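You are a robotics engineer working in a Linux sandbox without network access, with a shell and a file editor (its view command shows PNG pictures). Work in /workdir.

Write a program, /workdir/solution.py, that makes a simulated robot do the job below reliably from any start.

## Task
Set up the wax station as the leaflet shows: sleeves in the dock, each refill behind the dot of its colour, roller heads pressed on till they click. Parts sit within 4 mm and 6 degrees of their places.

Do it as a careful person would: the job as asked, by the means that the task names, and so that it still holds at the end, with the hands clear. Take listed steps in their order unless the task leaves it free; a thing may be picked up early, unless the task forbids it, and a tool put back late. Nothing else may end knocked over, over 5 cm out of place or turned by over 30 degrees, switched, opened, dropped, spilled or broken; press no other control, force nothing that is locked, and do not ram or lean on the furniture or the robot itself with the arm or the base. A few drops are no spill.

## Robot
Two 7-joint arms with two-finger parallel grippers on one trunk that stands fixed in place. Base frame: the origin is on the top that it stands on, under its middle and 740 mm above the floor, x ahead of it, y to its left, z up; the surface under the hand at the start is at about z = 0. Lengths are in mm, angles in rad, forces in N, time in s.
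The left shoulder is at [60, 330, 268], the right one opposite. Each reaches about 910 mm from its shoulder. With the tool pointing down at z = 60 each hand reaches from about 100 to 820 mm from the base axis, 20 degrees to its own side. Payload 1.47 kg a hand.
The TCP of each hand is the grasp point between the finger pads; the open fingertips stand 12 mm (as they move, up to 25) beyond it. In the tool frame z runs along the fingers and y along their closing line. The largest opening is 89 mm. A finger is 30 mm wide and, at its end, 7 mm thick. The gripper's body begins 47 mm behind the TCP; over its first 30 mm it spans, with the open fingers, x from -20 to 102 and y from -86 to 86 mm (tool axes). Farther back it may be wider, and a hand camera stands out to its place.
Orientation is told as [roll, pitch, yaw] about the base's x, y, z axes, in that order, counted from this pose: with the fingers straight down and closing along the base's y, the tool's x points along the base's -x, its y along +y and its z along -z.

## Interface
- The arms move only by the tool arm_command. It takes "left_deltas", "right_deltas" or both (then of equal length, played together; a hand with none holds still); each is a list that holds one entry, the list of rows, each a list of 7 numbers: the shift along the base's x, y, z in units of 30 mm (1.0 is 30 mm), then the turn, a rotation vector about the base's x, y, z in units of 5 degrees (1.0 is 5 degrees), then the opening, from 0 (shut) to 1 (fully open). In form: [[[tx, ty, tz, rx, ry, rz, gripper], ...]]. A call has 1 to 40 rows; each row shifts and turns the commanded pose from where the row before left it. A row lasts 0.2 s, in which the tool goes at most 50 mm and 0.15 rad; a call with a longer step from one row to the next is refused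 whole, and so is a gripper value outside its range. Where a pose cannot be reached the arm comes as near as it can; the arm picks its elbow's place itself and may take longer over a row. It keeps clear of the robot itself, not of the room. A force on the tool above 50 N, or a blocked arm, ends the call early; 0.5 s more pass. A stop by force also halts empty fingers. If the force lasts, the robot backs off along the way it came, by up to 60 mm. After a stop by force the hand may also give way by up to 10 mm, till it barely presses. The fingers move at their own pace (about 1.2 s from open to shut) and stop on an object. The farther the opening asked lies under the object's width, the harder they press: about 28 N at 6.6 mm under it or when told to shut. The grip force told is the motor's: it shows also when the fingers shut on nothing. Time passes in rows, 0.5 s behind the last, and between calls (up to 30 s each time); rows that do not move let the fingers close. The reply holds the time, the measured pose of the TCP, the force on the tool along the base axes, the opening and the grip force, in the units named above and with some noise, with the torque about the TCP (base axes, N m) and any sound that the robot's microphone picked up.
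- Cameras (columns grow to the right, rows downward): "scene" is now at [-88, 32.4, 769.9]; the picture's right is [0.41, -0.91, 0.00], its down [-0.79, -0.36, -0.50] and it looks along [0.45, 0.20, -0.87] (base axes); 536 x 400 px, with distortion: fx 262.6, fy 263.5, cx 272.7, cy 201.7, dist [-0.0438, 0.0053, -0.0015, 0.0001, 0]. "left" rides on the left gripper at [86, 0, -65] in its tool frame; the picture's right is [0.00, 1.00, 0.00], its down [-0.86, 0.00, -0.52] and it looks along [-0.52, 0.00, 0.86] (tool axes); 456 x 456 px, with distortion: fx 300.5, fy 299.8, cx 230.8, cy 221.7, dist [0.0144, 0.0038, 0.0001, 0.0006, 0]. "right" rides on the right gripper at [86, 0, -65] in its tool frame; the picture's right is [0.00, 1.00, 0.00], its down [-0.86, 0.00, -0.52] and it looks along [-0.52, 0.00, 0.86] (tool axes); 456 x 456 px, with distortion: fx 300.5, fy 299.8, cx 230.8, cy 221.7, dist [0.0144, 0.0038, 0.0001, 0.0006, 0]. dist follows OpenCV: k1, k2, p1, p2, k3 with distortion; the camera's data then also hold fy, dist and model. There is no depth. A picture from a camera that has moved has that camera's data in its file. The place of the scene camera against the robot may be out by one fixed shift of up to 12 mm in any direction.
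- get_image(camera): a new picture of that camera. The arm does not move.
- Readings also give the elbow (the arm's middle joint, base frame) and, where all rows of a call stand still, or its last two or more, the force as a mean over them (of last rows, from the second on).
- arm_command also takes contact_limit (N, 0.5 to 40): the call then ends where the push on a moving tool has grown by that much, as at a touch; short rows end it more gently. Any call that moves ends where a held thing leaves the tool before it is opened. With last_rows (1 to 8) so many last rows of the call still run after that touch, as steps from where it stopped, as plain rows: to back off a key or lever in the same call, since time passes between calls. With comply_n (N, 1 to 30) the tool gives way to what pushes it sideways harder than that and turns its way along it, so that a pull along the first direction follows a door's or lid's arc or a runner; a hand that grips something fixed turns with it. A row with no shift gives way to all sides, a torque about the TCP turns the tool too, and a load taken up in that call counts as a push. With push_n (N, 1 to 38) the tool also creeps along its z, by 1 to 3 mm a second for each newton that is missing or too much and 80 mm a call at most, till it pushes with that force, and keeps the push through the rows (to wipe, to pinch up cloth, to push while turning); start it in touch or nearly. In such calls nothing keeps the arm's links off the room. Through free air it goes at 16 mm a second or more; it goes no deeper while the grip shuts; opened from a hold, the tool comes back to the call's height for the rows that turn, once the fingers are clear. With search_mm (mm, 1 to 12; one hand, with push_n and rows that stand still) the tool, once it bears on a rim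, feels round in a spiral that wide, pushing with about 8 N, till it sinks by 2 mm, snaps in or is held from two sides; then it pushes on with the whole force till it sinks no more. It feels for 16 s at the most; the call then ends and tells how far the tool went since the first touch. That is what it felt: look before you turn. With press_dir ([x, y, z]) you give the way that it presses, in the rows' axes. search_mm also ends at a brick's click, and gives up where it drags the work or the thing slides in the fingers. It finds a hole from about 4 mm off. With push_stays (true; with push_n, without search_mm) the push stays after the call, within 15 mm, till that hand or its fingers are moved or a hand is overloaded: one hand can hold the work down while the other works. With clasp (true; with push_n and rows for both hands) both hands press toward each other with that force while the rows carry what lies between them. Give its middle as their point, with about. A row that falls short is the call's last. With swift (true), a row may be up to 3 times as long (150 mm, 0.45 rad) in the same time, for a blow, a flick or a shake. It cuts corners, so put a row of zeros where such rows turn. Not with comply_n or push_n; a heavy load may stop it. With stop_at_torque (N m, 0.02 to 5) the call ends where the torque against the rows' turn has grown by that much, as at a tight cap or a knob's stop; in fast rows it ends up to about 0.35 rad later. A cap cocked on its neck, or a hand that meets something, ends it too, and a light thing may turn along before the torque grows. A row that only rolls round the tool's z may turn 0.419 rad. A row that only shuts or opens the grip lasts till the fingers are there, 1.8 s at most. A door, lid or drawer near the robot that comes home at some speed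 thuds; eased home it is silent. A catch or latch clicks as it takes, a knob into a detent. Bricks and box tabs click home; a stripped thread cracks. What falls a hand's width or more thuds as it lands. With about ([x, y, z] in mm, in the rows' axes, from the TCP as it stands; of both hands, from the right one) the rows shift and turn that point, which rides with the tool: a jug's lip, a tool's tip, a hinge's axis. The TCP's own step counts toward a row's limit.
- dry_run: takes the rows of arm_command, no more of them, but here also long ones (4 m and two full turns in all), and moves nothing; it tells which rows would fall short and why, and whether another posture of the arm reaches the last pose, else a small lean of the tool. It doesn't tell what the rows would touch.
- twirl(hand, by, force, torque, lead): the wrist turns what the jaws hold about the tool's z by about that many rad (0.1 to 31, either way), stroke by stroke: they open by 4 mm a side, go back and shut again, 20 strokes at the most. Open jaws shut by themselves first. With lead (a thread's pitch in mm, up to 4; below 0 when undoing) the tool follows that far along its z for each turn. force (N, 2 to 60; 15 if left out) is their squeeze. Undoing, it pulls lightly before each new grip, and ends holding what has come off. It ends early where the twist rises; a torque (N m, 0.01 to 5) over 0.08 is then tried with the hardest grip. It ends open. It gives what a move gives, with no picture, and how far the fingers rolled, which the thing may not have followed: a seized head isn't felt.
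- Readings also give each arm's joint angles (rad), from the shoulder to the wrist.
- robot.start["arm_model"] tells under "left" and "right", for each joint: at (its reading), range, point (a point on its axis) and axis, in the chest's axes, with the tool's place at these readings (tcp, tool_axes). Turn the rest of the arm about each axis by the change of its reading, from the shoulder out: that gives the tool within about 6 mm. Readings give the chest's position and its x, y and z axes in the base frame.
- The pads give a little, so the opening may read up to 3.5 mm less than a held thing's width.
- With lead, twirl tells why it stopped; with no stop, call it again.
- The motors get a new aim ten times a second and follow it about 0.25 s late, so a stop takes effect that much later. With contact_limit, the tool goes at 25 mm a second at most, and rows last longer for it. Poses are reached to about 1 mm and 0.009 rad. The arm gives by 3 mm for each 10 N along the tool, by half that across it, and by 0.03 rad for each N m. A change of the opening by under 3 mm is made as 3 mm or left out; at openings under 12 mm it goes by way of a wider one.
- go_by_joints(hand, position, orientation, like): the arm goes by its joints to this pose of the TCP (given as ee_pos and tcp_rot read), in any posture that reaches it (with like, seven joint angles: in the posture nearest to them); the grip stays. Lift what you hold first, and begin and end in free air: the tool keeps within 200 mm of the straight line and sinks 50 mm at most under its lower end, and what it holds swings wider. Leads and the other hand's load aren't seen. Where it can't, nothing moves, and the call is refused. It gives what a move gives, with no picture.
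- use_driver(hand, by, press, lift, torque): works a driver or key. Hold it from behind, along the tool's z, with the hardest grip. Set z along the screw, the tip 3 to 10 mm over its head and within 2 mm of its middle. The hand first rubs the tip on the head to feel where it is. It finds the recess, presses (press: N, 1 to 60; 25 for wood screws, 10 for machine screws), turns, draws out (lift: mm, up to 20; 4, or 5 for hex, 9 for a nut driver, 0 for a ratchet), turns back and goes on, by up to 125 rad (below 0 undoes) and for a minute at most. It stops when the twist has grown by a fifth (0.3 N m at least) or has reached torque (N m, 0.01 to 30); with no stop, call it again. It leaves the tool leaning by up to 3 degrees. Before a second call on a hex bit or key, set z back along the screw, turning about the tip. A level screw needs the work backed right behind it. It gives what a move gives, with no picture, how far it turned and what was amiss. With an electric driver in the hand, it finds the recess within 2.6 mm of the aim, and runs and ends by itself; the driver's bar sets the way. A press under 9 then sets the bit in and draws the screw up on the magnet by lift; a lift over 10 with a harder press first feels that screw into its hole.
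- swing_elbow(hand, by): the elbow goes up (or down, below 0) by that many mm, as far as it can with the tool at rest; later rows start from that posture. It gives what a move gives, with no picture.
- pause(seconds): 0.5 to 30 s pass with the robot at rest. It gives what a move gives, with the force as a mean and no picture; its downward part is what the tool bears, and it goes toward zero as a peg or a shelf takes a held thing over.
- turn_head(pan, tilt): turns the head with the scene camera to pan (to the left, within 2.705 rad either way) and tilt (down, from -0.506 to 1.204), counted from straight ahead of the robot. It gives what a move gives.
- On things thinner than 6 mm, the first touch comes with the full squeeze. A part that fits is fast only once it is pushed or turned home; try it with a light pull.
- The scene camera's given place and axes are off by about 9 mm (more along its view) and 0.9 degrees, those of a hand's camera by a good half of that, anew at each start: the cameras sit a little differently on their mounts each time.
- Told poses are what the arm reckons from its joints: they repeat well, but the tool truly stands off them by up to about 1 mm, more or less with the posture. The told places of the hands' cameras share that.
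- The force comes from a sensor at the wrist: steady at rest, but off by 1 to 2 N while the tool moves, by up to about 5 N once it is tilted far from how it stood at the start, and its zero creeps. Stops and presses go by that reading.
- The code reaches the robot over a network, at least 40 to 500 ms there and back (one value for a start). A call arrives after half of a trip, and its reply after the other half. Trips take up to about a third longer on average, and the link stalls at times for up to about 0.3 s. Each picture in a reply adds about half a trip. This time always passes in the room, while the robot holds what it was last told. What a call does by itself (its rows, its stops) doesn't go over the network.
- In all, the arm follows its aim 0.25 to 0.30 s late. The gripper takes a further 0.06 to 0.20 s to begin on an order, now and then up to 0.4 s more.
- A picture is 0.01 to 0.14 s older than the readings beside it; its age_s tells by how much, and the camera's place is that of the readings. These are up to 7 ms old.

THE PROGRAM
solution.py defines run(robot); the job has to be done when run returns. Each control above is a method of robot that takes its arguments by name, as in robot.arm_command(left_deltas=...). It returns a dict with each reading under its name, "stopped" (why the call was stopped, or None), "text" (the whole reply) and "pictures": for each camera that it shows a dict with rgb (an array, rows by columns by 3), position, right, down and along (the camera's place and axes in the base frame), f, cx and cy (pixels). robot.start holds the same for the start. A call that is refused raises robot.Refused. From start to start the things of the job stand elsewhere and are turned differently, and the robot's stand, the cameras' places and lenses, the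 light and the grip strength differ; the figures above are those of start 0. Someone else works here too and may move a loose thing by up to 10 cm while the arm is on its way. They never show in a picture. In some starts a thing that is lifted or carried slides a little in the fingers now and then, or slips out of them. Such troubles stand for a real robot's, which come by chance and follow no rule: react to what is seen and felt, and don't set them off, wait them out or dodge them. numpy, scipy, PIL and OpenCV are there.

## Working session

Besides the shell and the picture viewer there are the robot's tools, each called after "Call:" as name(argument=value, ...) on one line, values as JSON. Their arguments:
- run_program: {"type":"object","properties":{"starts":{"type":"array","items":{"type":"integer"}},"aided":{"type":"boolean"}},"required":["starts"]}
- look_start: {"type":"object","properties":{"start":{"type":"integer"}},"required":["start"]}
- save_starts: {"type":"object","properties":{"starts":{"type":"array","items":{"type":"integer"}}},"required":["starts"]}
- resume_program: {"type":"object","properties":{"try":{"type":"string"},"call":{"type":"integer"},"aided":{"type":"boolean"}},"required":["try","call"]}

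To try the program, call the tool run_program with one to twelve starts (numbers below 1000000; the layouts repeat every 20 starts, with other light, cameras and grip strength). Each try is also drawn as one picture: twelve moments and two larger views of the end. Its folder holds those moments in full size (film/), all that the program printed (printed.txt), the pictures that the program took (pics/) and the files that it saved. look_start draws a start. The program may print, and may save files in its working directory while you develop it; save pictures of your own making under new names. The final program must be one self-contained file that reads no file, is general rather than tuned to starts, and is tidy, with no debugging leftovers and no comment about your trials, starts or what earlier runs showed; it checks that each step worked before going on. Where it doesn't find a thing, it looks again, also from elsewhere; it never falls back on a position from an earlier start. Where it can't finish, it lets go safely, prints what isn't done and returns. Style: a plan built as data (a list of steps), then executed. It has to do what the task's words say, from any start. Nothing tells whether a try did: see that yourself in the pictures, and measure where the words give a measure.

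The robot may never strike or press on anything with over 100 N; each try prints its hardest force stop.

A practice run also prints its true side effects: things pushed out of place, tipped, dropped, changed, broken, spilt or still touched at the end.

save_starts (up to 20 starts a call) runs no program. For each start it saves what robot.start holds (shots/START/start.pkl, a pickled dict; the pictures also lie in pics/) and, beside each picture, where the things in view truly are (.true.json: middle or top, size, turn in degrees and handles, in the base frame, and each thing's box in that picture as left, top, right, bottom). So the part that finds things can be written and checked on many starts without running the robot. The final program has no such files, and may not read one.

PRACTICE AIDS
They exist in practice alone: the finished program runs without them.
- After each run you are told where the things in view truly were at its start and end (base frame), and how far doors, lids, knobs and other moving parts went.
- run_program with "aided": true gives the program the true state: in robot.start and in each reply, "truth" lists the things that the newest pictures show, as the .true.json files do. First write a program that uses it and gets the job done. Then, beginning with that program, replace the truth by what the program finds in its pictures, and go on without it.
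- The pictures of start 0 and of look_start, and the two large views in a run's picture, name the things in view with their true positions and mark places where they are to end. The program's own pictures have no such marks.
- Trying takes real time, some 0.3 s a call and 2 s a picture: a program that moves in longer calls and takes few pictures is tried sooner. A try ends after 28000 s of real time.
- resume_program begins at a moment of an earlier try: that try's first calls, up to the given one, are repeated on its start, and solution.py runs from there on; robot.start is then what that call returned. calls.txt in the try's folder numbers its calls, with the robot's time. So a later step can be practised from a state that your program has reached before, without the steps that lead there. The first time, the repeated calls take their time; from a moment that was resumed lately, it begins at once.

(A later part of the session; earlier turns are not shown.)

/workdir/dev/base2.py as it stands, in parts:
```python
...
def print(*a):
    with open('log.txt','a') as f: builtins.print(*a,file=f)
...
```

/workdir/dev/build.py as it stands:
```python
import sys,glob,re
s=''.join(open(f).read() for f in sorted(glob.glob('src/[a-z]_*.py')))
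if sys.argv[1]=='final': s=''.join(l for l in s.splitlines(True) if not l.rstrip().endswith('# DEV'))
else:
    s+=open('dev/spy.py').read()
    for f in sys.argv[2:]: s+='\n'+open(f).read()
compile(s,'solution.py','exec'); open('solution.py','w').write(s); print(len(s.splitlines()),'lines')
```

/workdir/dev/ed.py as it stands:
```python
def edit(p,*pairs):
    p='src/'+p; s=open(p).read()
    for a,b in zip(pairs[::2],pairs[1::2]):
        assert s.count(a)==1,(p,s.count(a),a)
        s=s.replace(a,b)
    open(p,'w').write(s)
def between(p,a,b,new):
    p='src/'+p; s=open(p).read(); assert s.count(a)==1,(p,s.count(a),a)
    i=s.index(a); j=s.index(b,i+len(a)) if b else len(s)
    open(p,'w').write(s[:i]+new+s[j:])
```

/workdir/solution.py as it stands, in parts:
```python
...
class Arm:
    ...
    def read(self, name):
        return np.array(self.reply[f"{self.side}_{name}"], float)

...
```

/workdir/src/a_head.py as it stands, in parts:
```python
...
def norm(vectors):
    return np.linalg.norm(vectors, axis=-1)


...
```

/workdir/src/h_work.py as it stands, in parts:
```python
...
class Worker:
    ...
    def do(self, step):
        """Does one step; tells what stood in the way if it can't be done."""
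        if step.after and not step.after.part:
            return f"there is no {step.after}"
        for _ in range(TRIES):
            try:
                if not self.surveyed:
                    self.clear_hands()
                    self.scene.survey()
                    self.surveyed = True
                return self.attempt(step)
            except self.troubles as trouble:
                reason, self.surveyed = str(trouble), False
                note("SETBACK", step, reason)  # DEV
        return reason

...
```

Call:
run_program(starts=[200,201,202,203,204,205,206,207,208,209])

```text
start 200: the program ran to its end; ended at 799 s after 362 calls; force stops 0; side effects: none; picture: runs/034_start200/film.png
truly, at the start (base frame, mm): wax heater dock middle [366.0, 193.0, 23.0], turned -73.0 degrees; heater sleeve middle [307.0, 586.0, 56.0], turned -101.0 degrees; honey wax refill middle [360.0, -90.0, 66.0], turned -90.0 degrees; heater sleeve middle [304.0, 477.0, 56.0], turned -95.0 degrees; aloe wax refill middle [360.0, -162.0, 66.0], turned -90.0 degrees; heater sleeve middle [320.0, 382.0, 56.0], turned -90.0 degrees; berry wax refill middle [360.0, -18.0, 66.0], turned -90.0 degrees; roller head middle [280.0, -10.0, 21.0], turned -90.0 degrees; roller head middle [280.0, -90.0, 21.0], turned -90.0 degrees; roller head middle [280.0, -170.0, 21.0], turned -90.0 degrees; wax refill board middle [320.0, -90.0, 15.0], turned -90.0 degrees; wax station leaflet middle [572.0, 220.0, 133.0], turned -93.0 degrees
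truly, at the end (base frame, mm): wax heater dock middle [366.0, 193.0, 23.0], turned -73.0 degrees; heater sleeve middle [373.0, 197.0, 68.0], turned 107.0 degrees; honey wax refill middle [350.0, 272.0, 88.0], turned -72.0 degrees; heater sleeve middle [397.0, 121.0, 68.0], turned -73.0 degrees; aloe wax refill middle [373.0, 197.0, 88.0], turned -73.0 degrees; heater sleeve middle [351.0, 271.0, 68.0], turned -73.0 degrees; berry wax refill middle [397.0, 121.0, 88.0], turned -73.0 degrees; roller head middle [350.0, 272.0, 153.0], turned -73.0 degrees; roller head middle [373.0, 197.0, 153.0], turned -73.0 degrees; roller head middle [397.0, 121.0, 153.0], turned -74.0 degrees; heater sleeve board middle [320.0, 470.0, 3.0], turned -90.0 degrees

start 201: the program ran to its end; ended at 638 s after 313 calls; force stops 0; side effects: none; picture: runs/034_start201/film.png
truly, at the start (base frame, mm): wax heater dock middle [383.0, 78.0, 23.0], turned -101.0 degrees; heater sleeve middle [320.0, 458.0, 56.0], turned -90.0 degrees; honey wax refill middle [364.0, -201.0, 66.0], turned -90.0 degrees; heater sleeve middle [325.0, 361.0, 56.0], turned -147.0 degrees; aloe wax refill middle [365.0, -273.0, 66.0], turned -90.0 degrees; heater sleeve middle [320.0, 282.0, 56.0], turned -90.0 degrees; berry wax refill middle [364.0, -129.0, 66.0], turned -90.0 degrees; roller head middle [284.0, -122.0, 21.0], turned -90.0 degrees; roller head middle [274.0, -197.0, 21.0], turned -172.0 degrees; roller head middle [291.0, -259.0, 21.0], turned -116.0 degrees; wax station leaflet middle [588.0, 74.0, 133.0], turned -91.0 degrees; wax refill board middle [324.0, -202.0, 15.0], turned -90.0 degrees; heater sleeve board middle [320.0, 370.0, 3.0], turned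 -90.0 degrees
truly, at the end (base frame, mm): wax heater dock middle [383.0, 78.0, 23.0], turned -101.0 degrees; heater sleeve middle [377.0, -1.0, 68.0], turned -101.0 degrees; honey wax refill middle [405.0, 152.0, 88.0], turned -101.0 degrees; heater sleeve middle [392.0, 77.0, 68.0], turned 79.0 degrees; aloe wax refill middle [392.0, 78.0, 88.0], turned -101.0 degrees; heater sleeve middle [405.0, 152.0, 68.0], turned -101.0 degrees; berry wax refill middle [377.0, 0.0, 88.0], turned -101.0 degrees; roller head middle [377.0, 0.0, 153.0], turned 79.0 degrees; roller head middle [392.0, 78.0, 153.0], turned -101.0 degrees; roller head middle [405.0, 152.0, 153.0], turned -100.0 degrees; heater sleeve board middle [320.0, 370.0, 3.0], turned -90.0 degrees

start 202: the program ran to its end; ended at 528 s after 290 calls; force stops 0; side effects: none; picture: runs/034_start202/film.png
truly, at the start (base frame, mm): wax heater dock middle [349.0, 135.0, 23.0], turned -91.0 degrees; heater sleeve middle [308.0, 540.0, 56.0], turned 38.0 degrees; honey wax refill middle [360.0, -140.0, 66.0], turned -90.0 degrees; heater sleeve middle [320.0, 420.0, 56.0], turned -90.0 degrees; aloe wax refill middle [360.0, -212.0, 66.0], turned -90.0 degrees; heater sleeve middle [320.0, 332.0, 56.0], turned -90.0 degrees; berry wax refill middle [360.0, -68.0, 66.0], turned -90.0 degrees; roller head middle [280.0, -60.0, 21.0], turned -90.0 degrees; roller head middle [280.0, -140.0, 21.0], turned -90.0 degrees; roller head middle [298.0, -235.0, 21.0], turned 76.0 degrees; wax station leaflet middle [582.0, 129.0, 133.0], turned -92.0 degrees; wax refill board middle [320.0, -140.0, 15.0], turned -90.0 degrees
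truly, at the end (base frame, mm): wax heater dock middle [349.0, 135.0, 23.0], turned -91.0 degrees; heater sleeve middle [360.0, 213.0, 68.0], turned -91.0 degrees; honey wax refill middle [360.0, 214.0, 88.0], turned -91.0 degrees; heater sleeve middle [356.0, 57.0, 68.0], turned -91.0 degrees; aloe wax refill middle [358.0, 136.0, 88.0], turned -91.0 degrees; heater sleeve middle [358.0, 135.0, 68.0], turned -91.0 degrees; berry wax refill middle [356.0, 58.0, 88.0], turned -91.0 degrees; roller head middle [360.0, 214.0, 153.0], turned -92.0 degrees; roller head middle [358.0, 136.0, 153.0], turned -91.0 degrees; roller head middle [356.0, 58.0, 153.0], turned 89.0 degrees; heater sleeve board middle [320.0, 420.0, 3.0], turned -90.0 degrees

start 203: the program ran to its end; ended at 621 s after 293 calls; force stops 0; side effects: none; picture: runs/034_start203/film.png
truly, at the start (base frame, mm): wax heater dock middle [335.0, 175.0, 23.0], turned -79.0 degrees; heater sleeve middle [306.0, 563.0, 56.0], turned 151.0 degrees; honey wax refill middle [369.0, -100.0, 66.0], turned -85.0 degrees; heater sleeve middle [320.0, 470.0, 56.0], turned -90.0 degrees; aloe wax refill middle [375.0, -172.0, 66.0], turned -85.0 degrees; heater sleeve middle [317.0, 369.0, 56.0], turned 11.0 degrees; berry wax refill middle [363.0, -29.0, 66.0], turned -85.0 degrees; roller head middle [282.0, -28.0, 21.0], turned -85.0 degrees; roller head middle [289.0, -107.0, 21.0], turned -85.0 degrees; roller head middle [296.0, -187.0, 21.0], turned -85.0 degrees; wax station leaflet middle [558.0, 188.0, 133.0], turned -91.0 degrees; wax refill board middle [329.0, -104.0, 15.0], turned -85.0 degrees
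truly, at the end (base frame, mm): wax heater dock middle [336.0, 175.0, 23.0], turned -79.0 degrees; heater sleeve middle [329.0, 253.0, 68.0], turned 101.0 degrees; honey wax refill middle [329.0, 254.0, 88.0], turned -79.0 degrees; heater sleeve middle [358.0, 100.0, 68.0], turned -79.0 degrees; aloe wax refill middle [344.0, 179.0, 88.0], turned -79.0 degrees; heater sleeve middle [344.0, 178.0, 68.0], turned -79.0 degrees; berry wax refill middle [358.0, 100.0, 88.0], turned -79.0 degrees; roller head middle [329.0, 254.0, 153.0], turned -80.0 degrees; roller head middle [344.0, 179.0, 153.0], turned -79.0 degrees; roller head middle [358.0, 100.0, 153.0], turned -80.0 degrees; heater sleeve board middle [320.0, 470.0, 3.0], turned -90.0 degrees

start 204: the program ran to its end; ended at 497 s after 292 calls; force stops 0; side effects: none; picture: runs/034_start204/film.png
truly, at the start (base frame, mm): wax heater dock middle [383.0, 184.0, 23.0], turned -95.0 degrees; heater sleeve middle [295.0, 554.0, 56.0], turned -76.0 degrees; honey wax refill middle [360.0, -90.0, 66.0], turned -90.0 degrees; heater sleeve middle [326.0, 484.0, 56.0], turned 12.0 degrees; aloe wax refill middle [360.0, -162.0, 66.0], turned -90.0 degrees; heater sleeve middle [337.0, 383.0, 56.0], turned -76.0 degrees; berry wax refill middle [360.0, -18.0, 66.0], turned -90.0 degrees; roller head middle [280.0, -10.0, 21.0], turned -90.0 degrees; roller head middle [280.0, -90.0, 21.0], turned -90.0 degrees; roller head middle [280.0, -170.0, 21.0], turned -90.0 degrees; wax station leaflet middle [567.0, 144.0, 133.0], turned -89.0 degrees; wax refill board middle [320.0, -90.0, 15.0], turned -90.0 degrees; heater sleeve board middle [316.0, 469.0, 3.0], turned -76.0 degrees
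truly, at the end (base frame, mm): wax heater dock middle [383.0, 184.0, 23.0], turned -95.0 degrees; heater sleeve middle [385.0, 105.0, 68.0], turned -95.0 degrees; honey wax refill middle [397.0, 261.0, 88.0], turned -95.0 degrees; heater sleeve middle [391.0, 184.0, 68.0], turned -95.0 degrees; aloe wax refill middle [391.0, 184.0, 88.0], turned -95.0 degrees; heater sleeve middle [398.0, 261.0, 68.0], turned -95.0 degrees; berry wax refill middle [385.0, 105.0, 88.0], turned -94.0 degrees; roller head middle [397.0, 261.0, 153.0], turned -94.0 degrees; roller head middle [391.0, 184.0, 153.0], turned -94.0 degrees; roller head middle [385.0, 104.0, 153.0], turned -95.0 degrees; heater sleeve board middle [316.0, 469.0, 3.0], turned -76.0 degrees

start 205: the program ran to its end; ended at 489 s after 293 calls; force stops 0; side effects: none; picture: runs/034_start205/film.png
truly, at the start (base frame, mm): wax heater dock middle [398.0, 134.0, 23.0], turned -92.0 degrees; heater sleeve middle [320.0, 508.0, 56.0], turned -90.0 degrees; honey wax refill middle [360.0, -140.0, 66.0], turned -90.0 degrees; heater sleeve middle [320.0, 420.0, 56.0], turned -90.0 degrees; aloe wax refill middle [360.0, -212.0, 66.0], turned -90.0 degrees; heater sleeve middle [320.0, 332.0, 56.0], turned -90.0 degrees; berry wax refill middle [360.0, -68.0, 66.0], turned -90.0 degrees; roller head middle [280.0, -60.0, 21.0], turned -90.0 degrees; roller head middle [280.0, -140.0, 21.0], turned -90.0 degrees; roller head middle [280.0, -220.0, 21.0], turned -90.0 degrees; wax station leaflet middle [573.0, 173.0, 133.0], turned -89.0 degrees; wax refill board middle [320.0, -140.0, 15.0], turned -90.0 degrees; heater sleeve board middle [320.0, 420.0, 3.0], turned -90.0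 degrees
truly, at the end (base frame, mm): wax heater dock middle [398.0, 134.0, 23.0], turned -92.0 degrees; heater sleeve middle [403.0, 55.0, 68.0], turned 88.0 degrees; honey wax refill middle [409.0, 212.0, 88.0], turned -92.0 degrees; heater sleeve middle [406.0, 135.0, 68.0], turned -92.0 degrees; aloe wax refill middle [406.0, 135.0, 88.0], turned -92.0 degrees; heater sleeve middle [409.0, 212.0, 68.0], turned -92.0 degrees; berry wax refill middle [403.0, 56.0, 88.0], turned -92.0 degrees; roller head middle [409.0, 212.0, 153.0], turned -93.0 degrees; roller head middle [406.0, 135.0, 153.0], turned -92.0 degrees; roller head middle [403.0, 56.0, 153.0], turned -92.0 degrees; heater sleeve board middle [320.0, 420.0, 3.0], turned -90.0 degrees

start 206: the program ran to its end; ended at 617 s after 321 calls; force stops 0; side effects: none; picture: runs/034_start206/film.png
truly, at the start (base frame, mm): wax heater dock middle [399.0, 136.0, 23.0], turned -94.0 degrees; heater sleeve middle [320.0, 508.0, 56.0], turned -90.0 degrees; honey wax refill middle [360.0, -140.0, 66.0], turned -90.0 degrees; heater sleeve middle [301.0, 410.0, 56.0], turned 75.0 degrees; aloe wax refill middle [360.0, -212.0, 66.0], turned -90.0 degrees; heater sleeve middle [320.0, 332.0, 56.0], turned -90.0 degrees; berry wax refill middle [360.0, -68.0, 66.0], turned -90.0 degrees; roller head middle [280.0, -60.0, 21.0], turned -90.0 degrees; roller head middle [269.0, -130.0, 21.0], turned 2.0 degrees; roller head middle [280.0, -220.0, 21.0], turned -90.0 degrees; wax station leaflet middle [567.0, 108.0, 133.0], turned -90.0 degrees; wax refill board middle [320.0, -140.0, 15.0], turned -90.0 degrees; heater sleeve board middle [320.0, 420.0, 3.0], turned -90.0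 degrees
truly, at the end (base frame, mm): wax heater dock middle [399.0, 136.0, 23.0], turned -94.0 degrees; heater sleeve middle [407.0, 135.0, 68.0], turned 86.0 degrees; honey wax refill middle [412.0, 214.0, 88.0], turned -94.0 degrees; heater sleeve middle [402.0, 59.0, 68.0], turned -94.0 degrees; aloe wax refill middle [408.0, 135.0, 88.0], turned -94.0 degrees; heater sleeve middle [413.0, 213.0, 68.0], turned -94.0 degrees; berry wax refill middle [402.0, 59.0, 88.0], turned -94.0 degrees; roller head middle [412.0, 214.0, 153.0], turned -94.0 degrees; roller head middle [402.0, 59.0, 153.0], turned 86.0 degrees; roller head middle [408.0, 135.0, 153.0], turned -94.0 degrees; heater sleeve board middle [320.0, 420.0, 3.0], turned -90.0 degrees

start 207: the program ran to its end; ended at 511 s after 292 calls; force stops 0; side effects: none; picture: runs/034_start207/film.png
truly, at the start (base frame, mm): wax heater dock middle [346.0, 184.0, 23.0], turned -85.0 degrees; heater sleeve middle [305.0, 549.0, 56.0], turned 5.0 degrees; honey wax refill middle [360.0, -90.0, 66.0], turned -90.0 degrees; heater sleeve middle [320.0, 470.0, 56.0], turned -90.0 degrees; aloe wax refill middle [360.0, -162.0, 66.0], turned -90.0 degrees; heater sleeve middle [321.0, 362.0, 56.0], turned 105.0 degrees; berry wax refill middle [360.0, -18.0, 66.0], turned -90.0 degrees; roller head middle [280.0, -10.0, 21.0], turned -90.0 degrees; roller head middle [291.0, -86.0, 21.0], turned 85.0 degrees; roller head middle [280.0, -170.0, 21.0], turned -90.0 degrees; wax station leaflet middle [530.0, 174.0, 133.0], turned -92.0 degrees; wax refill board middle [320.0, -90.0, 15.0], turned -90.0 degrees; heater sleeve board middle [320.0, 470.0, 3.0], turned -90.0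 degrees
truly, at the end (base frame, mm): wax heater dock middle [346.0, 184.0, 23.0], turned -85.0 degrees; heater sleeve middle [347.0, 263.0, 68.0], turned -85.0 degrees; honey wax refill middle [346.0, 263.0, 88.0], turned -85.0 degrees; heater sleeve middle [361.0, 108.0, 68.0], turned -85.0 degrees; aloe wax refill middle [354.0, 186.0, 88.0], turned -85.0 degrees; heater sleeve middle [354.0, 186.0, 68.0], turned 95.0 degrees; berry wax refill middle [361.0, 109.0, 88.0], turned -85.0 degrees; roller head middle [354.0, 186.0, 153.0], turned -84.0 degrees; roller head middle [346.0, 263.0, 153.0], turned 96.0 degrees; roller head middle [361.0, 109.0, 153.0], turned -84.0 degrees; heater sleeve board middle [320.0, 470.0, 3.0], turned -90.0 degrees

start 208: the program ran to its end; ended at 536 s after 293 calls; force stops 0; side effects: none; picture: runs/034_start208/film.png
truly, at the start (base frame, mm): wax heater dock middle [338.0, 187.0, 23.0], turned -89.0 degrees; heater sleeve middle [305.0, 568.0, 56.0], turned -89.0 degrees; honey wax refill middle [360.0, -90.0, 66.0], turned -90.0 degrees; heater sleeve middle [321.0, 489.0, 56.0], turned -95.0 degrees; aloe wax refill middle [360.0, -162.0, 66.0], turned -90.0 degrees; heater sleeve middle [306.0, 380.0, 56.0], turned -129.0 degrees; berry wax refill middle [360.0, -18.0, 66.0], turned -90.0 degrees; roller head middle [280.0, -10.0, 21.0], turned -90.0 degrees; roller head middle [280.0, -90.0, 21.0], turned -90.0 degrees; roller head middle [280.0, -170.0, 21.0], turned -90.0 degrees; wax station leaflet middle [551.0, 250.0, 133.0], turned -94.0 degrees; wax refill board middle [320.0, -90.0, 15.0], turned -90.0 degrees; heater sleeve board middle [306.0, 480.0, 3.0], turned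 -89.0 degrees
truly, at the end (base frame, mm): wax heater dock middle [338.0, 187.0, 23.0], turned -89.0 degrees; heater sleeve middle [347.0, 187.0, 68.0], turned 91.0 degrees; honey wax refill middle [344.0, 264.0, 88.0], turned -88.0 degrees; heater sleeve middle [349.0, 108.0, 68.0], turned 91.0 degrees; aloe wax refill middle [347.0, 187.0, 88.0], turned -89.0 degrees; heater sleeve middle [344.0, 265.0, 68.0], turned 92.0 degrees; berry wax refill middle [349.0, 107.0, 88.0], turned -89.0 degrees; roller head middle [344.0, 264.0, 153.0], turned -88.0 degrees; roller head middle [347.0, 187.0, 153.0], turned -89.0 degrees; roller head middle [349.0, 108.0, 153.0], turned -89.0 degrees; heater sleeve board middle [306.0, 480.0, 3.0], turned -89.0 degrees

start 209: the program ran to its end; ended at 610 s after 318 calls; force stops 0; side effects: none; picture: runs/034_start209/film.png
truly, at the start (base frame, mm): wax heater dock middle [331.0, 192.0, 23.0], turned -96.0 degrees; heater sleeve middle [316.0, 562.0, 56.0], turned -88.0 degrees; honey wax refill middle [360.0, -90.0, 66.0], turned -90.0 degrees; heater sleeve middle [302.0, 484.0, 56.0], turned 170.0 degrees; aloe wax refill middle [360.0, -162.0, 66.0], turned -90.0 degrees; heater sleeve middle [323.0, 386.0, 56.0], turned -88.0 degrees; berry wax refill middle [360.0, -18.0, 66.0], turned -90.0 degrees; roller head middle [280.0, -10.0, 21.0], turned -90.0 degrees; roller head middle [280.0, -90.0, 21.0], turned -90.0 degrees; roller head middle [280.0, -170.0, 21.0], turned -90.0 degrees; wax refill board middle [320.0, -90.0, 15.0], turned -90.0 degrees; wax station leaflet middle [543.0, 267.0, 133.0], turned -97.0 degrees
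truly, at the end (base frame, mm): wax heater dock middle [331.0, 192.0, 23.0], turned -96.0 degrees; heater sleeve middle [330.0, 115.0, 68.0], turned 84.0 degrees; honey wax refill middle [348.0, 268.0, 88.0], turned -97.0 degrees; heater sleeve middle [348.0, 268.0, 68.0], turned 84.0 degrees; aloe wax refill middle [339.0, 190.0, 88.0], turned -96.0 degrees; heater sleeve middle [339.0, 190.0, 68.0], turned -96.0 degrees; berry wax refill middle [330.0, 115.0, 88.0], turned -96.0 degrees; roller head middle [348.0, 268.0, 153.0], turned -97.0 degrees; roller head middle [339.0, 190.0, 153.0], turned -96.0 degrees; roller head middle [330.0, 115.0, 153.0], turned -96.0 degrees; heater sleeve board middle [320.0, 474.0, 3.0], turned -88.0 degrees
```

```bash
cd /workdir && ls runs/034_start200 runs/034_start200/pics | head -24; for r in runs/034_*; do echo $r printed: $(wc -c < $r/printed.txt); done; awk '{$1=$2=$3=""; print}' runs/034_*/calls.txt | sort | uniq -c; cat runs/034_start200/printed.txt
```

```text
runs/034_start200:
calls.txt
film
film.png
pics
printed.txt
solution.py

runs/034_start200/pics:
000_left.json
000_left.png
000_right.json
000_right.png
000_scene.json
000_scene.png
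006_left.json
006_left.png
008_left.json
008_left.png
011_left.json
011_left.png
013_left.json
013_left.png
016_left.json
runs/034_start200 printed: 0
runs/034_start201 printed: 0
runs/034_start202 printed: 0
runs/034_start203 printed: 0
runs/034_start204 printed: 0
runs/034_start205 printed: 0
runs/034_start206 printed: 0
runs/034_start207 printed: 0
runs/034_start208 printed: 0
runs/034_start209 printed: 0
   2065    arm_command
     96    dry_run
    906    get_image
```

```bash
cd /workdir && cat > dev/ends.py <<'EOF'
# end states as told in the replies: dock; sleeves x3; honey, aloe, berry; heads x3  (x y z yaw)
import numpy as np,sys
for line in open(sys.argv[1]):
    name,*g=line.split(';'); P=np.array([[float(v) for v in x.split()] for x in g]); d=P[0]; a=np.radians(d[3])
    R=np.array([[np.cos(a),-np.sin(a)],[np.sin(a),np.cos(a)]]); bays=np.array([d[:2]+R@[x,8] for x in(-78,0,78)])
    worst=turn=0; ok=True
    for k,z in enumerate((68,88,153)):
        Q=P[1+3*k:4+3*k]; idx=[np.linalg.norm(bays-q[:2],axis=1).argmin() for q in Q]
        ok&=(idx==[0,1,2]) if k==1 else sorted(idx)==[0,1,2]
        for q,i in zip(Q,idx): worst=max(worst,np.linalg.norm(q[:3]-[*bays[i],z])); turn=max(turn,abs((q[3]-d[3]+90)%180-90))
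    print(name,'bays/colours',ok,'worst %.1f mm %.0f deg'%(worst,turn))
EOF
cat > dev/e034.txt <<'EOF'
200;366 193 23 -73;373 197 68 107;397 121 68 -73;351 271 68 -73;350 272 88 -72;373 197 88 -73;397 121 88 -73;350 272 153 -73;373 197 153 -73;397 121 153 -74
201;383 78 23 -101;377 -1 68 -101;392 77 68 79;405 152 68 -101;405 152 88 -101;392 78 88 -101;377 0 88 -101;377 0 153 79;392 78 153 -101;405 152 153 -100
202;349 135 23 -91;360 213 68 -91;356 57 68 -91;358 135 68 -91;360 214 88 -91;358 136 88 -91;356 58 88 -91;360 214 153 -92;358 136 153 -91;356 58 153 89
203;336 175 23 -79;329 253 68 101;358 100 68 -79;344 178 68 -79;329 254 88 -79;344 179 88 -79;358 100 88 -79;329 254 153 -80;344 179 153 -79;358 100 153 -80
204;383 184 23 -95;385 105 68 -95;391 184 68 -95;398 261 68 -95;397 261 88 -95;391 184 88 -95;385 105 88 -94;397 261 153 -94;391 184 153 -94;385 104 153 -95
205;398 134 23 -92;403 55 68 88;406 135 68 -92;409 212 68 -92;409 212 88 -92;406 135 88 -92;403 56 88 -92;409 212 153 -93;406 135 153 -92;403 56 153 -92
206;399 136 23 -94;407 135 68 86;402 59 68 -94;413 213 68 -94;412 214 88 -94;408 135 88 -94;402 59 88 -94;412 214 153 -94;402 59 153 86;408 135 153 -94
207;346 184 23 -85;347 263 68 -85;361 108 68 -85;354 186 68 95;346 263 88 -85;354 186 88 -85;361 109 88 -85;354 186 153 -84;346 263 153 96;361 109 153 -84
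208;338 187 23 -89;347 187 68 91;349 108 68 91;344 265 68 92;344 264 88 -88;347 187 88 -89;349 107 88 -89;344 264 153 -88;347 187 153 -89;349 108 153 -89
209;331 192 23 -96;330 115 68 84;348 268 68 84;339 190 68 -96;348 268 88 -97;339 190 88 -96;330 115 88 -96;348 268 153 -97;339 190 153 -96;330 115 153 -96
EOF
python3 dev/ends.py dev/e034.txt
```

```text
200 bays/colours True worst 2.2 mm 1 deg
201 bays/colours True worst 1.9 mm 1 deg
202 bays/colours True worst 2.0 mm 1 deg
203 bays/colours True worst 2.5 mm 1 deg
204 bays/colours True worst 1.8 mm 1 deg
205 bays/colours True worst 1.3 mm 1 deg
206 bays/colours True worst 1.4 mm 0 deg
207 bays/colours True worst 2.0 mm 1 deg
208 bays/colours True worst 2.7 mm 1 deg
209 bays/colours True worst 1.6 mm 1 deg
```

View /workdir/runs/034_start200/film.png

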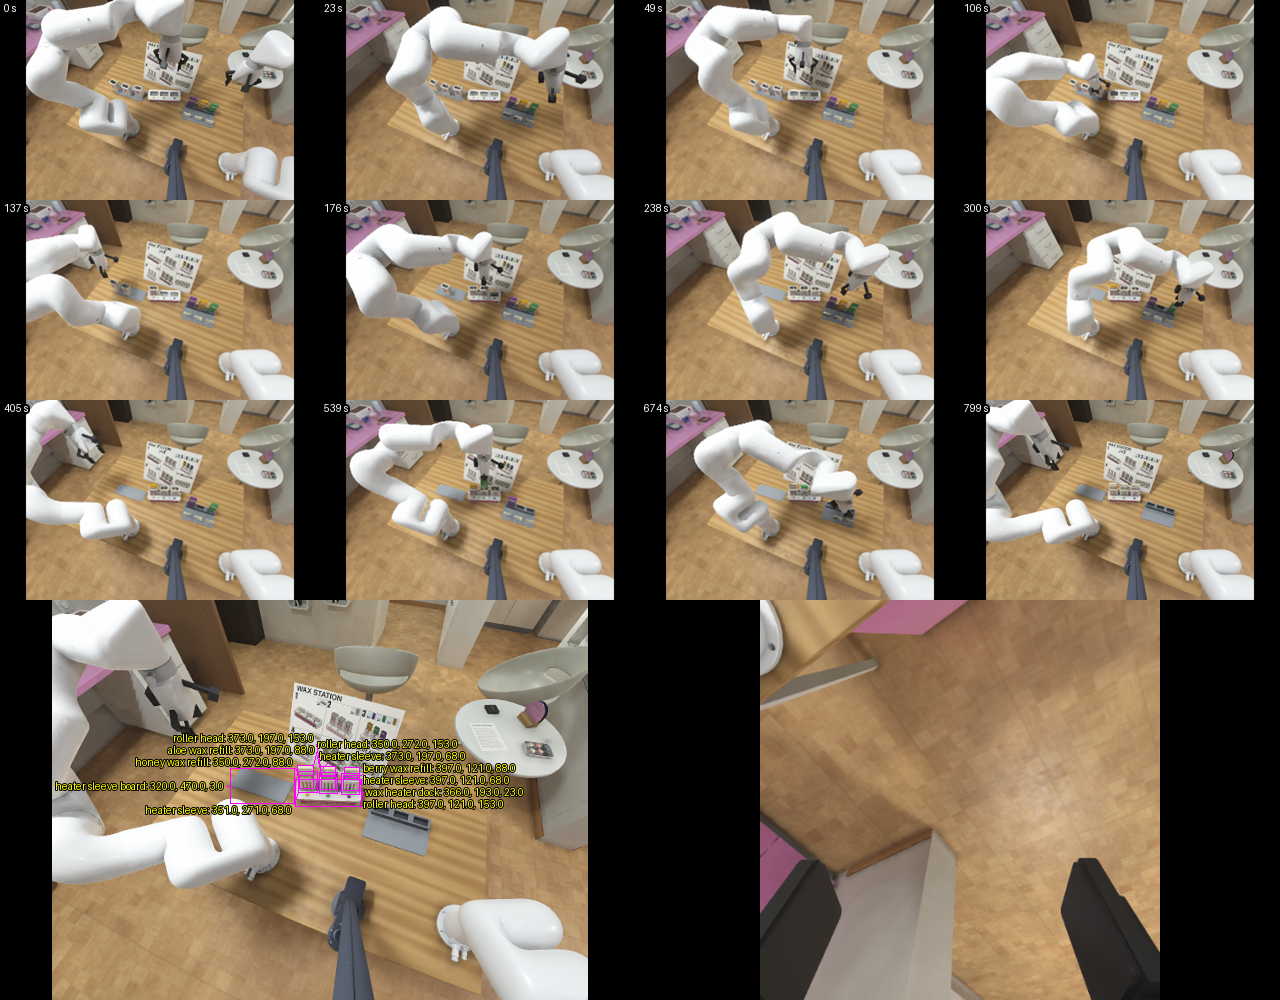

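```bash
cd /workdir && python3 - <<'EOF'
exec(open('dev/ed.py').read())
edit('h_work.py','''                reason, self.surveyed = str(trouble), False
''','''                reason, self.surveyed = str(trouble), False
                print(f"Setback with the {step}: {reason}.")
''')
EOF
python3 dev/build.py final; python3 -c "import solution"; diff final_v1.py solution.py; cp solution.py final_v2.py
python3 - <<'EOF'
import numpy as np
E=[]
for line in open('/workdir/dev/e034.txt'):
    name,*g=line.split(';'); P=np.array([[float(v) for v in x.split()] for x in g]); d=P[0]; a=np.radians(d[3])
    R=np.array([[np.cos(a),-np.sin(a)],[np.sin(a),np.cos(a)]]); bays=np.array([d[:2]+R@[x,8] for x in(-78,0,78)])
    E.append([q[:2]-bays[np.linalg.norm(bays-q[:2],axis=1).argmin()] for q in P[1:]])
E=np.array(E)
for k in range(3): e=E[:,3*k:3*k+3].reshape(-1,2); print(e.mean(0).round(2),e.std(0).round(2),np.abs(e).max(0).round(1))
EOF
```

```text
1495 lines
1270a1271
>                 print(f"Setback with the {step}: {reason}.")
[0.28 0.2 ] [0.65 0.83] [1.6 1.7]
[0.18 0.5 ] [0.77 1.08] [1.6 2.5]
[0.18 0.5 ] [0.77 1.06] [1.6 2.5]
```

Call:
run_program(starts=[210,211,212,213,214,215,216,217,218,219])

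```text
start 210: the program ran to its end; ended at 516 s after 293 calls; force stops 0; side effects: none; picture: runs/035_start210/film.png
truly, at the start (base frame, mm): wax heater dock middle [381.0, 188.0, 23.0], turned -86.0 degrees; heater sleeve middle [313.0, 569.0, 56.0], turned -94.0 degrees; honey wax refill middle [360.0, -90.0, 66.0], turned -90.0 degrees; heater sleeve middle [327.0, 491.0, 56.0], turned -166.0 degrees; aloe wax refill middle [360.0, -162.0, 66.0], turned -90.0 degrees; heater sleeve middle [296.0, 406.0, 56.0], turned -130.0 degrees; berry wax refill middle [360.0, -18.0, 66.0], turned -90.0 degrees; roller head middle [280.0, -10.0, 21.0], turned -90.0 degrees; roller head middle [280.0, -90.0, 21.0], turned -90.0 degrees; roller head middle [295.0, -189.0, 21.0], turned -179.0 degrees; wax refill board middle [320.0, -90.0, 15.0], turned -90.0 degrees; wax station leaflet middle [561.0, 188.0, 133.0], turned -91.0 degrees
truly, at the end (base frame, mm): wax heater dock middle [381.0, 188.0, 23.0], turned -86.0 degrees; heater sleeve middle [396.0, 111.0, 68.0], turned 94.0 degrees; honey wax refill middle [384.0, 266.0, 88.0], turned -86.0 degrees; heater sleeve middle [384.0, 266.0, 68.0], turned 94.0 degrees; aloe wax refill middle [388.0, 189.0, 88.0], turned -86.0 degrees; heater sleeve middle [388.0, 189.0, 68.0], turned 94.0 degrees; berry wax refill middle [396.0, 111.0, 88.0], turned -86.0 degrees; roller head middle [384.0, 266.0, 153.0], turned -86.0 degrees; roller head middle [388.0, 189.0, 153.0], turned -86.0 degrees; roller head middle [396.0, 111.0, 153.0], turned -85.0 degrees; heater sleeve board middle [307.0, 481.0, 3.0], turned -94.0 degrees

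start 211: the program ran to its end; ended at 639 s after 324 calls; force stops 0; side effects: none; picture: runs/035_start211/film.png
truly, at the start (base frame, mm): wax heater dock middle [371.0, 192.0, 23.0], turned -109.0 degrees; heater sleeve middle [320.0, 558.0, 56.0], turned -90.0 degrees; honey wax refill middle [374.0, -93.0, 66.0], turned -85.0 degrees; heater sleeve middle [320.0, 470.0, 56.0], turned -90.0 degrees; aloe wax refill middle [381.0, -165.0, 66.0], turned -85.0 degrees; heater sleeve middle [300.0, 373.0, 56.0], turned -157.0 degrees; berry wax refill middle [368.0, -22.0, 66.0], turned -85.0 degrees; roller head middle [287.0, -21.0, 21.0], turned -85.0 degrees; roller head middle [295.0, -101.0, 21.0], turned -85.0 degrees; roller head middle [302.0, -180.0, 21.0], turned -85.0 degrees; wax refill board middle [335.0, -97.0, 15.0], turned -85.0 degrees; wax station leaflet middle [580.0, 188.0, 133.0], turned -92.0 degrees
truly, at the end (base frame, mm): wax heater dock middle [371.0, 192.0, 23.0], turned -109.0 degrees; heater sleeve middle [354.0, 115.0, 68.0], turned -109.0 degrees; honey wax refill middle [405.0, 264.0, 88.0], turned -109.0 degrees; heater sleeve middle [379.0, 190.0, 68.0], turned -109.0 degrees; aloe wax refill middle [379.0, 190.0, 88.0], turned -109.0 degrees; heater sleeve middle [405.0, 263.0, 68.0], turned 71.0 degrees; berry wax refill middle [353.0, 116.0, 88.0], turned -109.0 degrees; roller head middle [405.0, 264.0, 153.0], turned -109.0 degrees; roller head middle [379.0, 190.0, 153.0], turned -109.0 degrees; roller head middle [353.0, 116.0, 153.0], turned -109.0 degrees; heater sleeve board middle [320.0, 470.0, 3.0], turned -90.0 degrees
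Setback with the sleeve in bay 1: it slipped out of the fingers.

start 212: the program ran to its end; ended at 805 s after 360 calls; force stops 0; side effects: none; picture: runs/035_start212/film.png
truly, at the start (base frame, mm): wax heater dock middle [358.0, 201.0, 23.0], turned -87.0 degrees; heater sleeve middle [320.0, 558.0, 56.0], turned -90.0 degrees; honey wax refill middle [360.0, -90.0, 66.0], turned -90.0 degrees; heater sleeve middle [331.0, 475.0, 56.0], turned 175.0 degrees; aloe wax refill middle [360.0, -162.0, 66.0], turned -90.0 degrees; heater sleeve middle [327.0, 397.0, 56.0], turned 42.0 degrees; berry wax refill middle [360.0, -18.0, 66.0], turned -90.0 degrees; roller head middle [280.0, -10.0, 21.0], turned -90.0 degrees; roller head middle [280.0, -90.0, 21.0], turned -90.0 degrees; roller head middle [280.0, -170.0, 21.0], turned -90.0 degrees; wax station leaflet middle [566.0, 239.0, 133.0], turned -91.0 degrees; wax refill board middle [320.0, -90.0, 15.0], turned -90.0 degrees
truly, at the end (base frame, mm): wax heater dock middle [358.0, 201.0, 23.0], turned -87.0 degrees; heater sleeve middle [370.0, 123.0, 68.0], turned 93.0 degrees; honey wax refill middle [361.0, 279.0, 88.0], turned -88.0 degrees; heater sleeve middle [362.0, 279.0, 68.0], turned 92.0 degrees; aloe wax refill middle [366.0, 202.0, 88.0], turned -88.0 degrees; heater sleeve middle [366.0, 201.0, 68.0], turned -87.0 degrees; berry wax refill middle [370.0, 124.0, 88.0], turned -88.0 degrees; roller head middle [370.0, 124.0, 153.0], turned 92.0 degrees; roller head middle [361.0, 279.0, 153.0], turned -87.0 degrees; roller head middle [366.0, 202.0, 153.0], turned -88.0 degrees; heater sleeve board middle [320.0, 470.0, 3.0], turned -90.0 degrees
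Setback with the refill in bay 2: it slipped out of the fingers.
Setback with the head in bay 1: the head is no longer where it was.
Setback with the head in bay 3: the fingers met something at the head.

start 213: the program ran to its end; ended at 576 s after 318 calls; force stops 0; side effects: none; picture: runs/035_start213/film.png
truly, at the start (base frame, mm): wax heater dock middle [322.0, 139.0, 23.0], turned -96.0 degrees; heater sleeve middle [320.0, 508.0, 56.0], turned -90.0 degrees; honey wax refill middle [360.0, -140.0, 66.0], turned -90.0 degrees; heater sleeve middle [320.0, 420.0, 56.0], turned -90.0 degrees; aloe wax refill middle [360.0, -212.0, 66.0], turned -90.0 degrees; heater sleeve middle [320.0, 332.0, 56.0], turned -90.0 degrees; berry wax refill middle [360.0, -68.0, 66.0], turned -90.0 degrees; roller head middle [280.0, -60.0, 21.0], turned -90.0 degrees; roller head middle [295.0, -142.0, 21.0], turned -78.0 degrees; roller head middle [280.0, -220.0, 21.0], turned -90.0 degrees; wax station leaflet middle [588.0, 165.0, 133.0], turned -92.0 degrees; wax refill board middle [320.0, -140.0, 15.0], turned -90.0 degrees; heater sleeve board middle [320.0, 420.0, 3.0], turned -90.0 degrees
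truly, at the end (base frame, mm): wax heater dock middle [322.0, 139.0, 23.0], turned -96.0 degrees; heater sleeve middle [323.0, 60.0, 68.0], turned 84.0 degrees; honey wax refill middle [338.0, 217.0, 88.0], turned -96.0 degrees; heater sleeve middle [331.0, 138.0, 68.0], turned -96.0 degrees; aloe wax refill middle [331.0, 139.0, 88.0], turned -96.0 degrees; heater sleeve middle [338.0, 216.0, 68.0], turned -96.0 degrees; berry wax refill middle [323.0, 61.0, 88.0], turned -96.0 degrees; roller head middle [338.0, 217.0, 153.0], turned -96.0 degrees; roller head middle [323.0, 61.0, 153.0], turned -96.0 degrees; roller head middle [331.0, 139.0, 153.0], turned -95.0 degrees; heater sleeve board middle [320.0, 420.0, 3.0], turned -90.0 degrees
Setback with the head in bay 3: the head is no longer where it was.

start 214: the program ran to its end; ended at 545 s after 286 calls; force stops 0; side effects: none; picture: runs/035_start214/film.png
truly, at the start (base frame, mm): wax heater dock middle [347.0, 172.0, 23.0], turned -83.0 degrees; heater sleeve middle [320.0, 558.0, 56.0], turned -90.0 degrees; honey wax refill middle [360.0, -90.0, 66.0], turned -90.0 degrees; heater sleeve middle [314.0, 492.0, 56.0], turned -176.0 degrees; aloe wax refill middle [360.0, -162.0, 66.0], turned -90.0 degrees; heater sleeve middle [320.0, 382.0, 56.0], turned -90.0 degrees; berry wax refill middle [360.0, -18.0, 66.0], turned -90.0 degrees; roller head middle [280.0, -10.0, 21.0], turned -90.0 degrees; roller head middle [280.0, -90.0, 21.0], turned -90.0 degrees; roller head middle [280.0, -170.0, 21.0], turned -90.0 degrees; wax refill board middle [320.0, -90.0, 15.0], turned -90.0 degrees; wax station leaflet middle [560.0, 278.0, 133.0], turned -100.0 degrees
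truly, at the end (base frame, mm): wax heater dock middle [347.0, 172.0, 23.0], turned -83.0 degrees; heater sleeve middle [356.0, 173.0, 68.0], turned 97.0 degrees; honey wax refill middle [345.0, 251.0, 88.0], turned -84.0 degrees; heater sleeve middle [365.0, 96.0, 68.0], turned 97.0 degrees; aloe wax refill middle [356.0, 174.0, 88.0], turned -83.0 degrees; heater sleeve middle [346.0, 251.0, 68.0], turned -84.0 degrees; berry wax refill middle [365.0, 96.0, 88.0], turned -83.0 degrees; roller head middle [345.0, 251.0, 153.0], turned -83.0 degrees; roller head middle [356.0, 174.0, 153.0], turned -83.0 degrees; roller head middle [365.0, 97.0, 153.0], turned -84.0 degrees; heater sleeve board middle [320.0, 470.0, 3.0], turned -90.0 degrees

start 215: the program ran to its end; ended at 508 s after 292 calls; force stops 0; side effects: none; picture: runs/035_start215/film.png
truly, at the start (base frame, mm): wax heater dock middle [397.0, 179.0, 23.0], turned -92.0 degrees; heater sleeve middle [320.0, 558.0, 56.0], turned -90.0 degrees; honey wax refill middle [360.0, -90.0, 66.0], turned -90.0 degrees; heater sleeve middle [320.0, 470.0, 56.0], turned -90.0 degrees; aloe wax refill middle [360.0, -162.0, 66.0], turned -90.0 degrees; heater sleeve middle [320.0, 382.0, 56.0], turned -90.0 degrees; berry wax refill middle [360.0, -18.0, 66.0], turned -90.0 degrees; roller head middle [280.0, -10.0, 21.0], turned -90.0 degrees; roller head middle [280.0, -90.0, 21.0], turned -90.0 degrees; roller head middle [280.0, -170.0, 21.0], turned -90.0 degrees; wax station leaflet middle [574.0, 197.0, 133.0], turned -89.0 degrees; wax refill board middle [320.0, -90.0, 15.0], turned -90.0 degrees
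truly, at the end (base frame, mm): wax heater dock middle [397.0, 179.0, 23.0], turned -92.0 degrees; heater sleeve middle [403.0, 100.0, 68.0], turned 88.0 degrees; honey wax refill middle [409.0, 257.0, 88.0], turned -92.0 degrees; heater sleeve middle [406.0, 178.0, 68.0], turned -92.0 degrees; aloe wax refill middle [405.0, 178.0, 88.0], turned -92.0 degrees; heater sleeve middle [409.0, 257.0, 68.0], turned -92.0 degrees; berry wax refill middle [403.0, 100.0, 88.0], turned -92.0 degrees; roller head middle [409.0, 257.0, 153.0], turned -92.0 degrees; roller head middle [405.0, 178.0, 153.0], turned -92.0 degrees; roller head middle [403.0, 100.0, 153.0], turned -93.0 degrees; heater sleeve board middle [320.0, 470.0, 3.0], turned -90.0 degrees

start 216: the program ran to its end; ended at 529 s after 286 calls; force stops 0; side effects: none; picture: runs/035_start216/film.png
truly, at the start (base frame, mm): wax heater dock middle [300.0, 191.0, 23.0], turned -70.0 degrees; heater sleeve middle [270.0, 558.0, 56.0], turned -90.0 degrees; honey wax refill middle [310.0, -90.0, 66.0], turned -90.0 degrees; heater sleeve middle [259.0, 476.0, 56.0], turned 174.0 degrees; aloe wax refill middle [310.0, -162.0, 66.0], turned -90.0 degrees; heater sleeve middle [270.0, 382.0, 56.0], turned -90.0 degrees; berry wax refill middle [310.0, -18.0, 66.0], turned -90.0 degrees; roller head middle [230.0, -10.0, 21.0], turned -90.0 degrees; roller head middle [230.0, -90.0, 21.0], turned -90.0 degrees; roller head middle [230.0, -170.0, 21.0], turned -90.0 degrees; wax station leaflet middle [523.0, 183.0, 133.0], turned -90.0 degrees; wax refill board middle [270.0, -90.0, 15.0], turned -90.0 degrees; heater sleeve board middle [270.0, 470.0, 3.0], turned -90.0 degrees
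truly, at the end (base frame, mm): wax heater dock middle [300.0, 190.0, 23.0], turned -70.0 degrees; heater sleeve middle [335.0, 120.0, 68.0], turned 110.0 degrees; honey wax refill middle [280.0, 267.0, 88.0], turned -69.0 degrees; heater sleeve middle [281.0, 266.0, 68.0], turned 110.0 degrees; aloe wax refill middle [307.0, 195.0, 88.0], turned -70.0 degrees; heater sleeve middle [307.0, 194.0, 68.0], turned -70.0 degrees; berry wax refill middle [335.0, 119.0, 88.0], turned -70.0 degrees; roller head middle [280.0, 267.0, 153.0], turned -70.0 degrees; roller head middle [307.0, 195.0, 153.0], turned -70.0 degrees; roller head middle [336.0, 119.0, 153.0], turned -70.0 degrees; heater sleeve board middle [270.0, 470.0, 3.0], turned -90.0 degrees

start 217: the program ran to its end; ended at 1687 s after 1025 calls; force stops 0; side effects: none; picture: runs/035_start217/film.png
truly, at the start (base frame, mm): wax heater dock middle [277.0, 196.0, 23.0], turned -89.0 degrees; heater sleeve middle [231.0, 553.0, 56.0], turned 56.0 degrees; honey wax refill middle [289.0, -94.0, 66.0], turned -78.0 degrees; heater sleeve middle [220.0, 470.0, 56.0], turned -90.0 degrees; aloe wax refill middle [305.0, -165.0, 66.0], turned -78.0 degrees; heater sleeve middle [220.0, 382.0, 56.0], turned -90.0 degrees; berry wax refill middle [274.0, -24.0, 66.0], turned -78.0 degrees; roller head middle [194.0, -33.0, 21.0], turned -78.0 degrees; roller head middle [211.0, -112.0, 21.0], turned -78.0 degrees; roller head middle [228.0, -190.0, 21.0], turned -78.0 degrees; wax station leaflet middle [479.0, 155.0, 133.0], turned -94.0 degrees; wax refill board middle [250.0, -103.0, 15.0], turned -78.0 degrees
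truly, at the end (base frame, mm): wax heater dock middle [277.0, 196.0, 23.0], turned -89.0 degrees; heater sleeve middle [284.0, 275.0, 68.0], turned -89.0 degrees; honey wax refill middle [284.0, 276.0, 88.0], turned -89.0 degrees; heater sleeve middle [288.0, 119.0, 68.0], turned 91.0 degrees; aloe wax refill middle [286.0, 197.0, 88.0], turned -89.0 degrees; heater sleeve middle [286.0, 197.0, 68.0], turned -89.0 degrees; berry wax refill middle [288.0, 119.0, 88.0], turned -89.0 degrees; roller head middle [284.0, 276.0, 153.0], turned -89.0 degrees; roller head middle [96.0, 216.0, 15.0], turned 51.0 degrees; roller head middle [286.0, 197.0, 153.0], turned -89.0 degrees; heater sleeve board middle [220.0, 470.0, 3.0], turned -90.0 degrees
Setback with the head in bay 2: it slipped out of the fingers.
Setback with the head in bay 3: it slipped out of the fingers.
Setback with the head in bay 3: neither hand can get at the head.
Setback with the head in bay 3: neither hand can get at the head.
Setback with the head in bay 3: neither hand can get at the head.
Setback with the head in bay 3: neither hand can get at the head.
Setback with the head in bay 3: neither hand can get at the head.
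Setback with the head in bay 3: neither hand can get at the head.
Setback with the head in bay 3: neither hand can get at the head.
Not done: head in bay 3, because neither hand can get at the head.

start 218: the program ran to its end; ended at 619 s after 367 calls; force stops 0; side effects: none; picture: runs/035_start218/film.png
truly, at the start (base frame, mm): wax heater dock middle [308.0, 94.0, 23.0], turned -94.0 degrees; heater sleeve middle [281.0, 482.0, 56.0], turned 156.0 degrees; honey wax refill middle [310.0, -190.0, 66.0], turned -90.0 degrees; heater sleeve middle [253.0, 356.0, 56.0], turned 18.0 degrees; aloe wax refill middle [310.0, -262.0, 66.0], turned -90.0 degrees; heater sleeve middle [270.0, 282.0, 56.0], turned -90.0 degrees; berry wax refill middle [310.0, -118.0, 66.0], turned -90.0 degrees; roller head middle [230.0, -110.0, 21.0], turned -90.0 degrees; roller head middle [221.0, -195.0, 21.0], turned -33.0 degrees; roller head middle [230.0, -270.0, 21.0], turned -90.0 degrees; wax station leaflet middle [502.0, 136.0, 133.0], turned -87.0 degrees; wax refill board middle [270.0, -190.0, 15.0], turned -90.0 degrees
truly, at the end (base frame, mm): wax heater dock middle [308.0, 94.0, 23.0], turned -94.0 degrees; heater sleeve middle [322.0, 171.0, 68.0], turned 86.0 degrees; honey wax refill middle [322.0, 172.0, 88.0], turned -94.0 degrees; heater sleeve middle [311.0, 16.0, 68.0], turned -94.0 degrees; aloe wax refill middle [317.0, 95.0, 88.0], turned -94.0 degrees; heater sleeve middle [316.0, 94.0, 68.0], turned -94.0 degrees; berry wax refill middle [311.0, 17.0, 88.0], turned -94.0 degrees; roller head middle [317.0, 95.0, 153.0], turned -95.0 degrees; roller head middle [311.0, 17.0, 153.0], turned -95.0 degrees; roller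 head middle [322.0, 172.0, 153.0], turned -95.0 degrees; heater sleeve board middle [270.0, 370.0, 3.0], turned -90.0 degrees

start 219: the program ran to its end; ended at 566 s after 309 calls; force stops 0; side effects: none; picture: runs/035_start219/film.png
truly, at the start (base frame, mm): wax heater dock middle [330.0, 85.0, 23.0], turned -83.0 degrees; heater sleeve middle [320.0, 458.0, 56.0], turned -90.0 degrees; honey wax refill middle [360.0, -190.0, 66.0], turned -90.0 degrees; heater sleeve middle [320.0, 370.0, 56.0], turned -90.0 degrees; aloe wax refill middle [360.0, -262.0, 66.0], turned -90.0 degrees; heater sleeve middle [300.0, 299.0, 56.0], turned -6.0 degrees; berry wax refill middle [360.0, -118.0, 66.0], turned -90.0 degrees; roller head middle [280.0, -110.0, 21.0], turned -90.0 degrees; roller head middle [280.0, -190.0, 21.0], turned -90.0 degrees; roller head middle [280.0, -270.0, 21.0], turned -90.0 degrees; wax station leaflet middle [527.0, 102.0, 133.0], turned -94.0 degrees; wax refill board middle [320.0, -190.0, 15.0], turned -90.0 degrees
truly, at the end (base frame, mm): wax heater dock middle [330.0, 85.0, 23.0], turned -83.0 degrees; heater sleeve middle [348.0, 10.0, 68.0], turned -83.0 degrees; honey wax refill middle [328.0, 164.0, 88.0], turned -82.0 degrees; heater sleeve middle [329.0, 163.0, 68.0], turned -83.0 degrees; aloe wax refill middle [338.0, 87.0, 88.0], turned -83.0 degrees; heater sleeve middle [339.0, 86.0, 68.0], turned -83.0 degrees; berry wax refill middle [349.0, 11.0, 88.0], turned -83.0 degrees; roller head middle [328.0, 164.0, 153.0], turned -83.0 degrees; roller head middle [338.0, 87.0, 153.0], turned -83.0 degrees; roller head middle [349.0, 11.0, 153.0], turned -83.0 degrees; heater sleeve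 board middle [320.0, 370.0, 3.0], turned -90.0 degrees
Setback with the head in bay 3: the head is no longer where it was.
```

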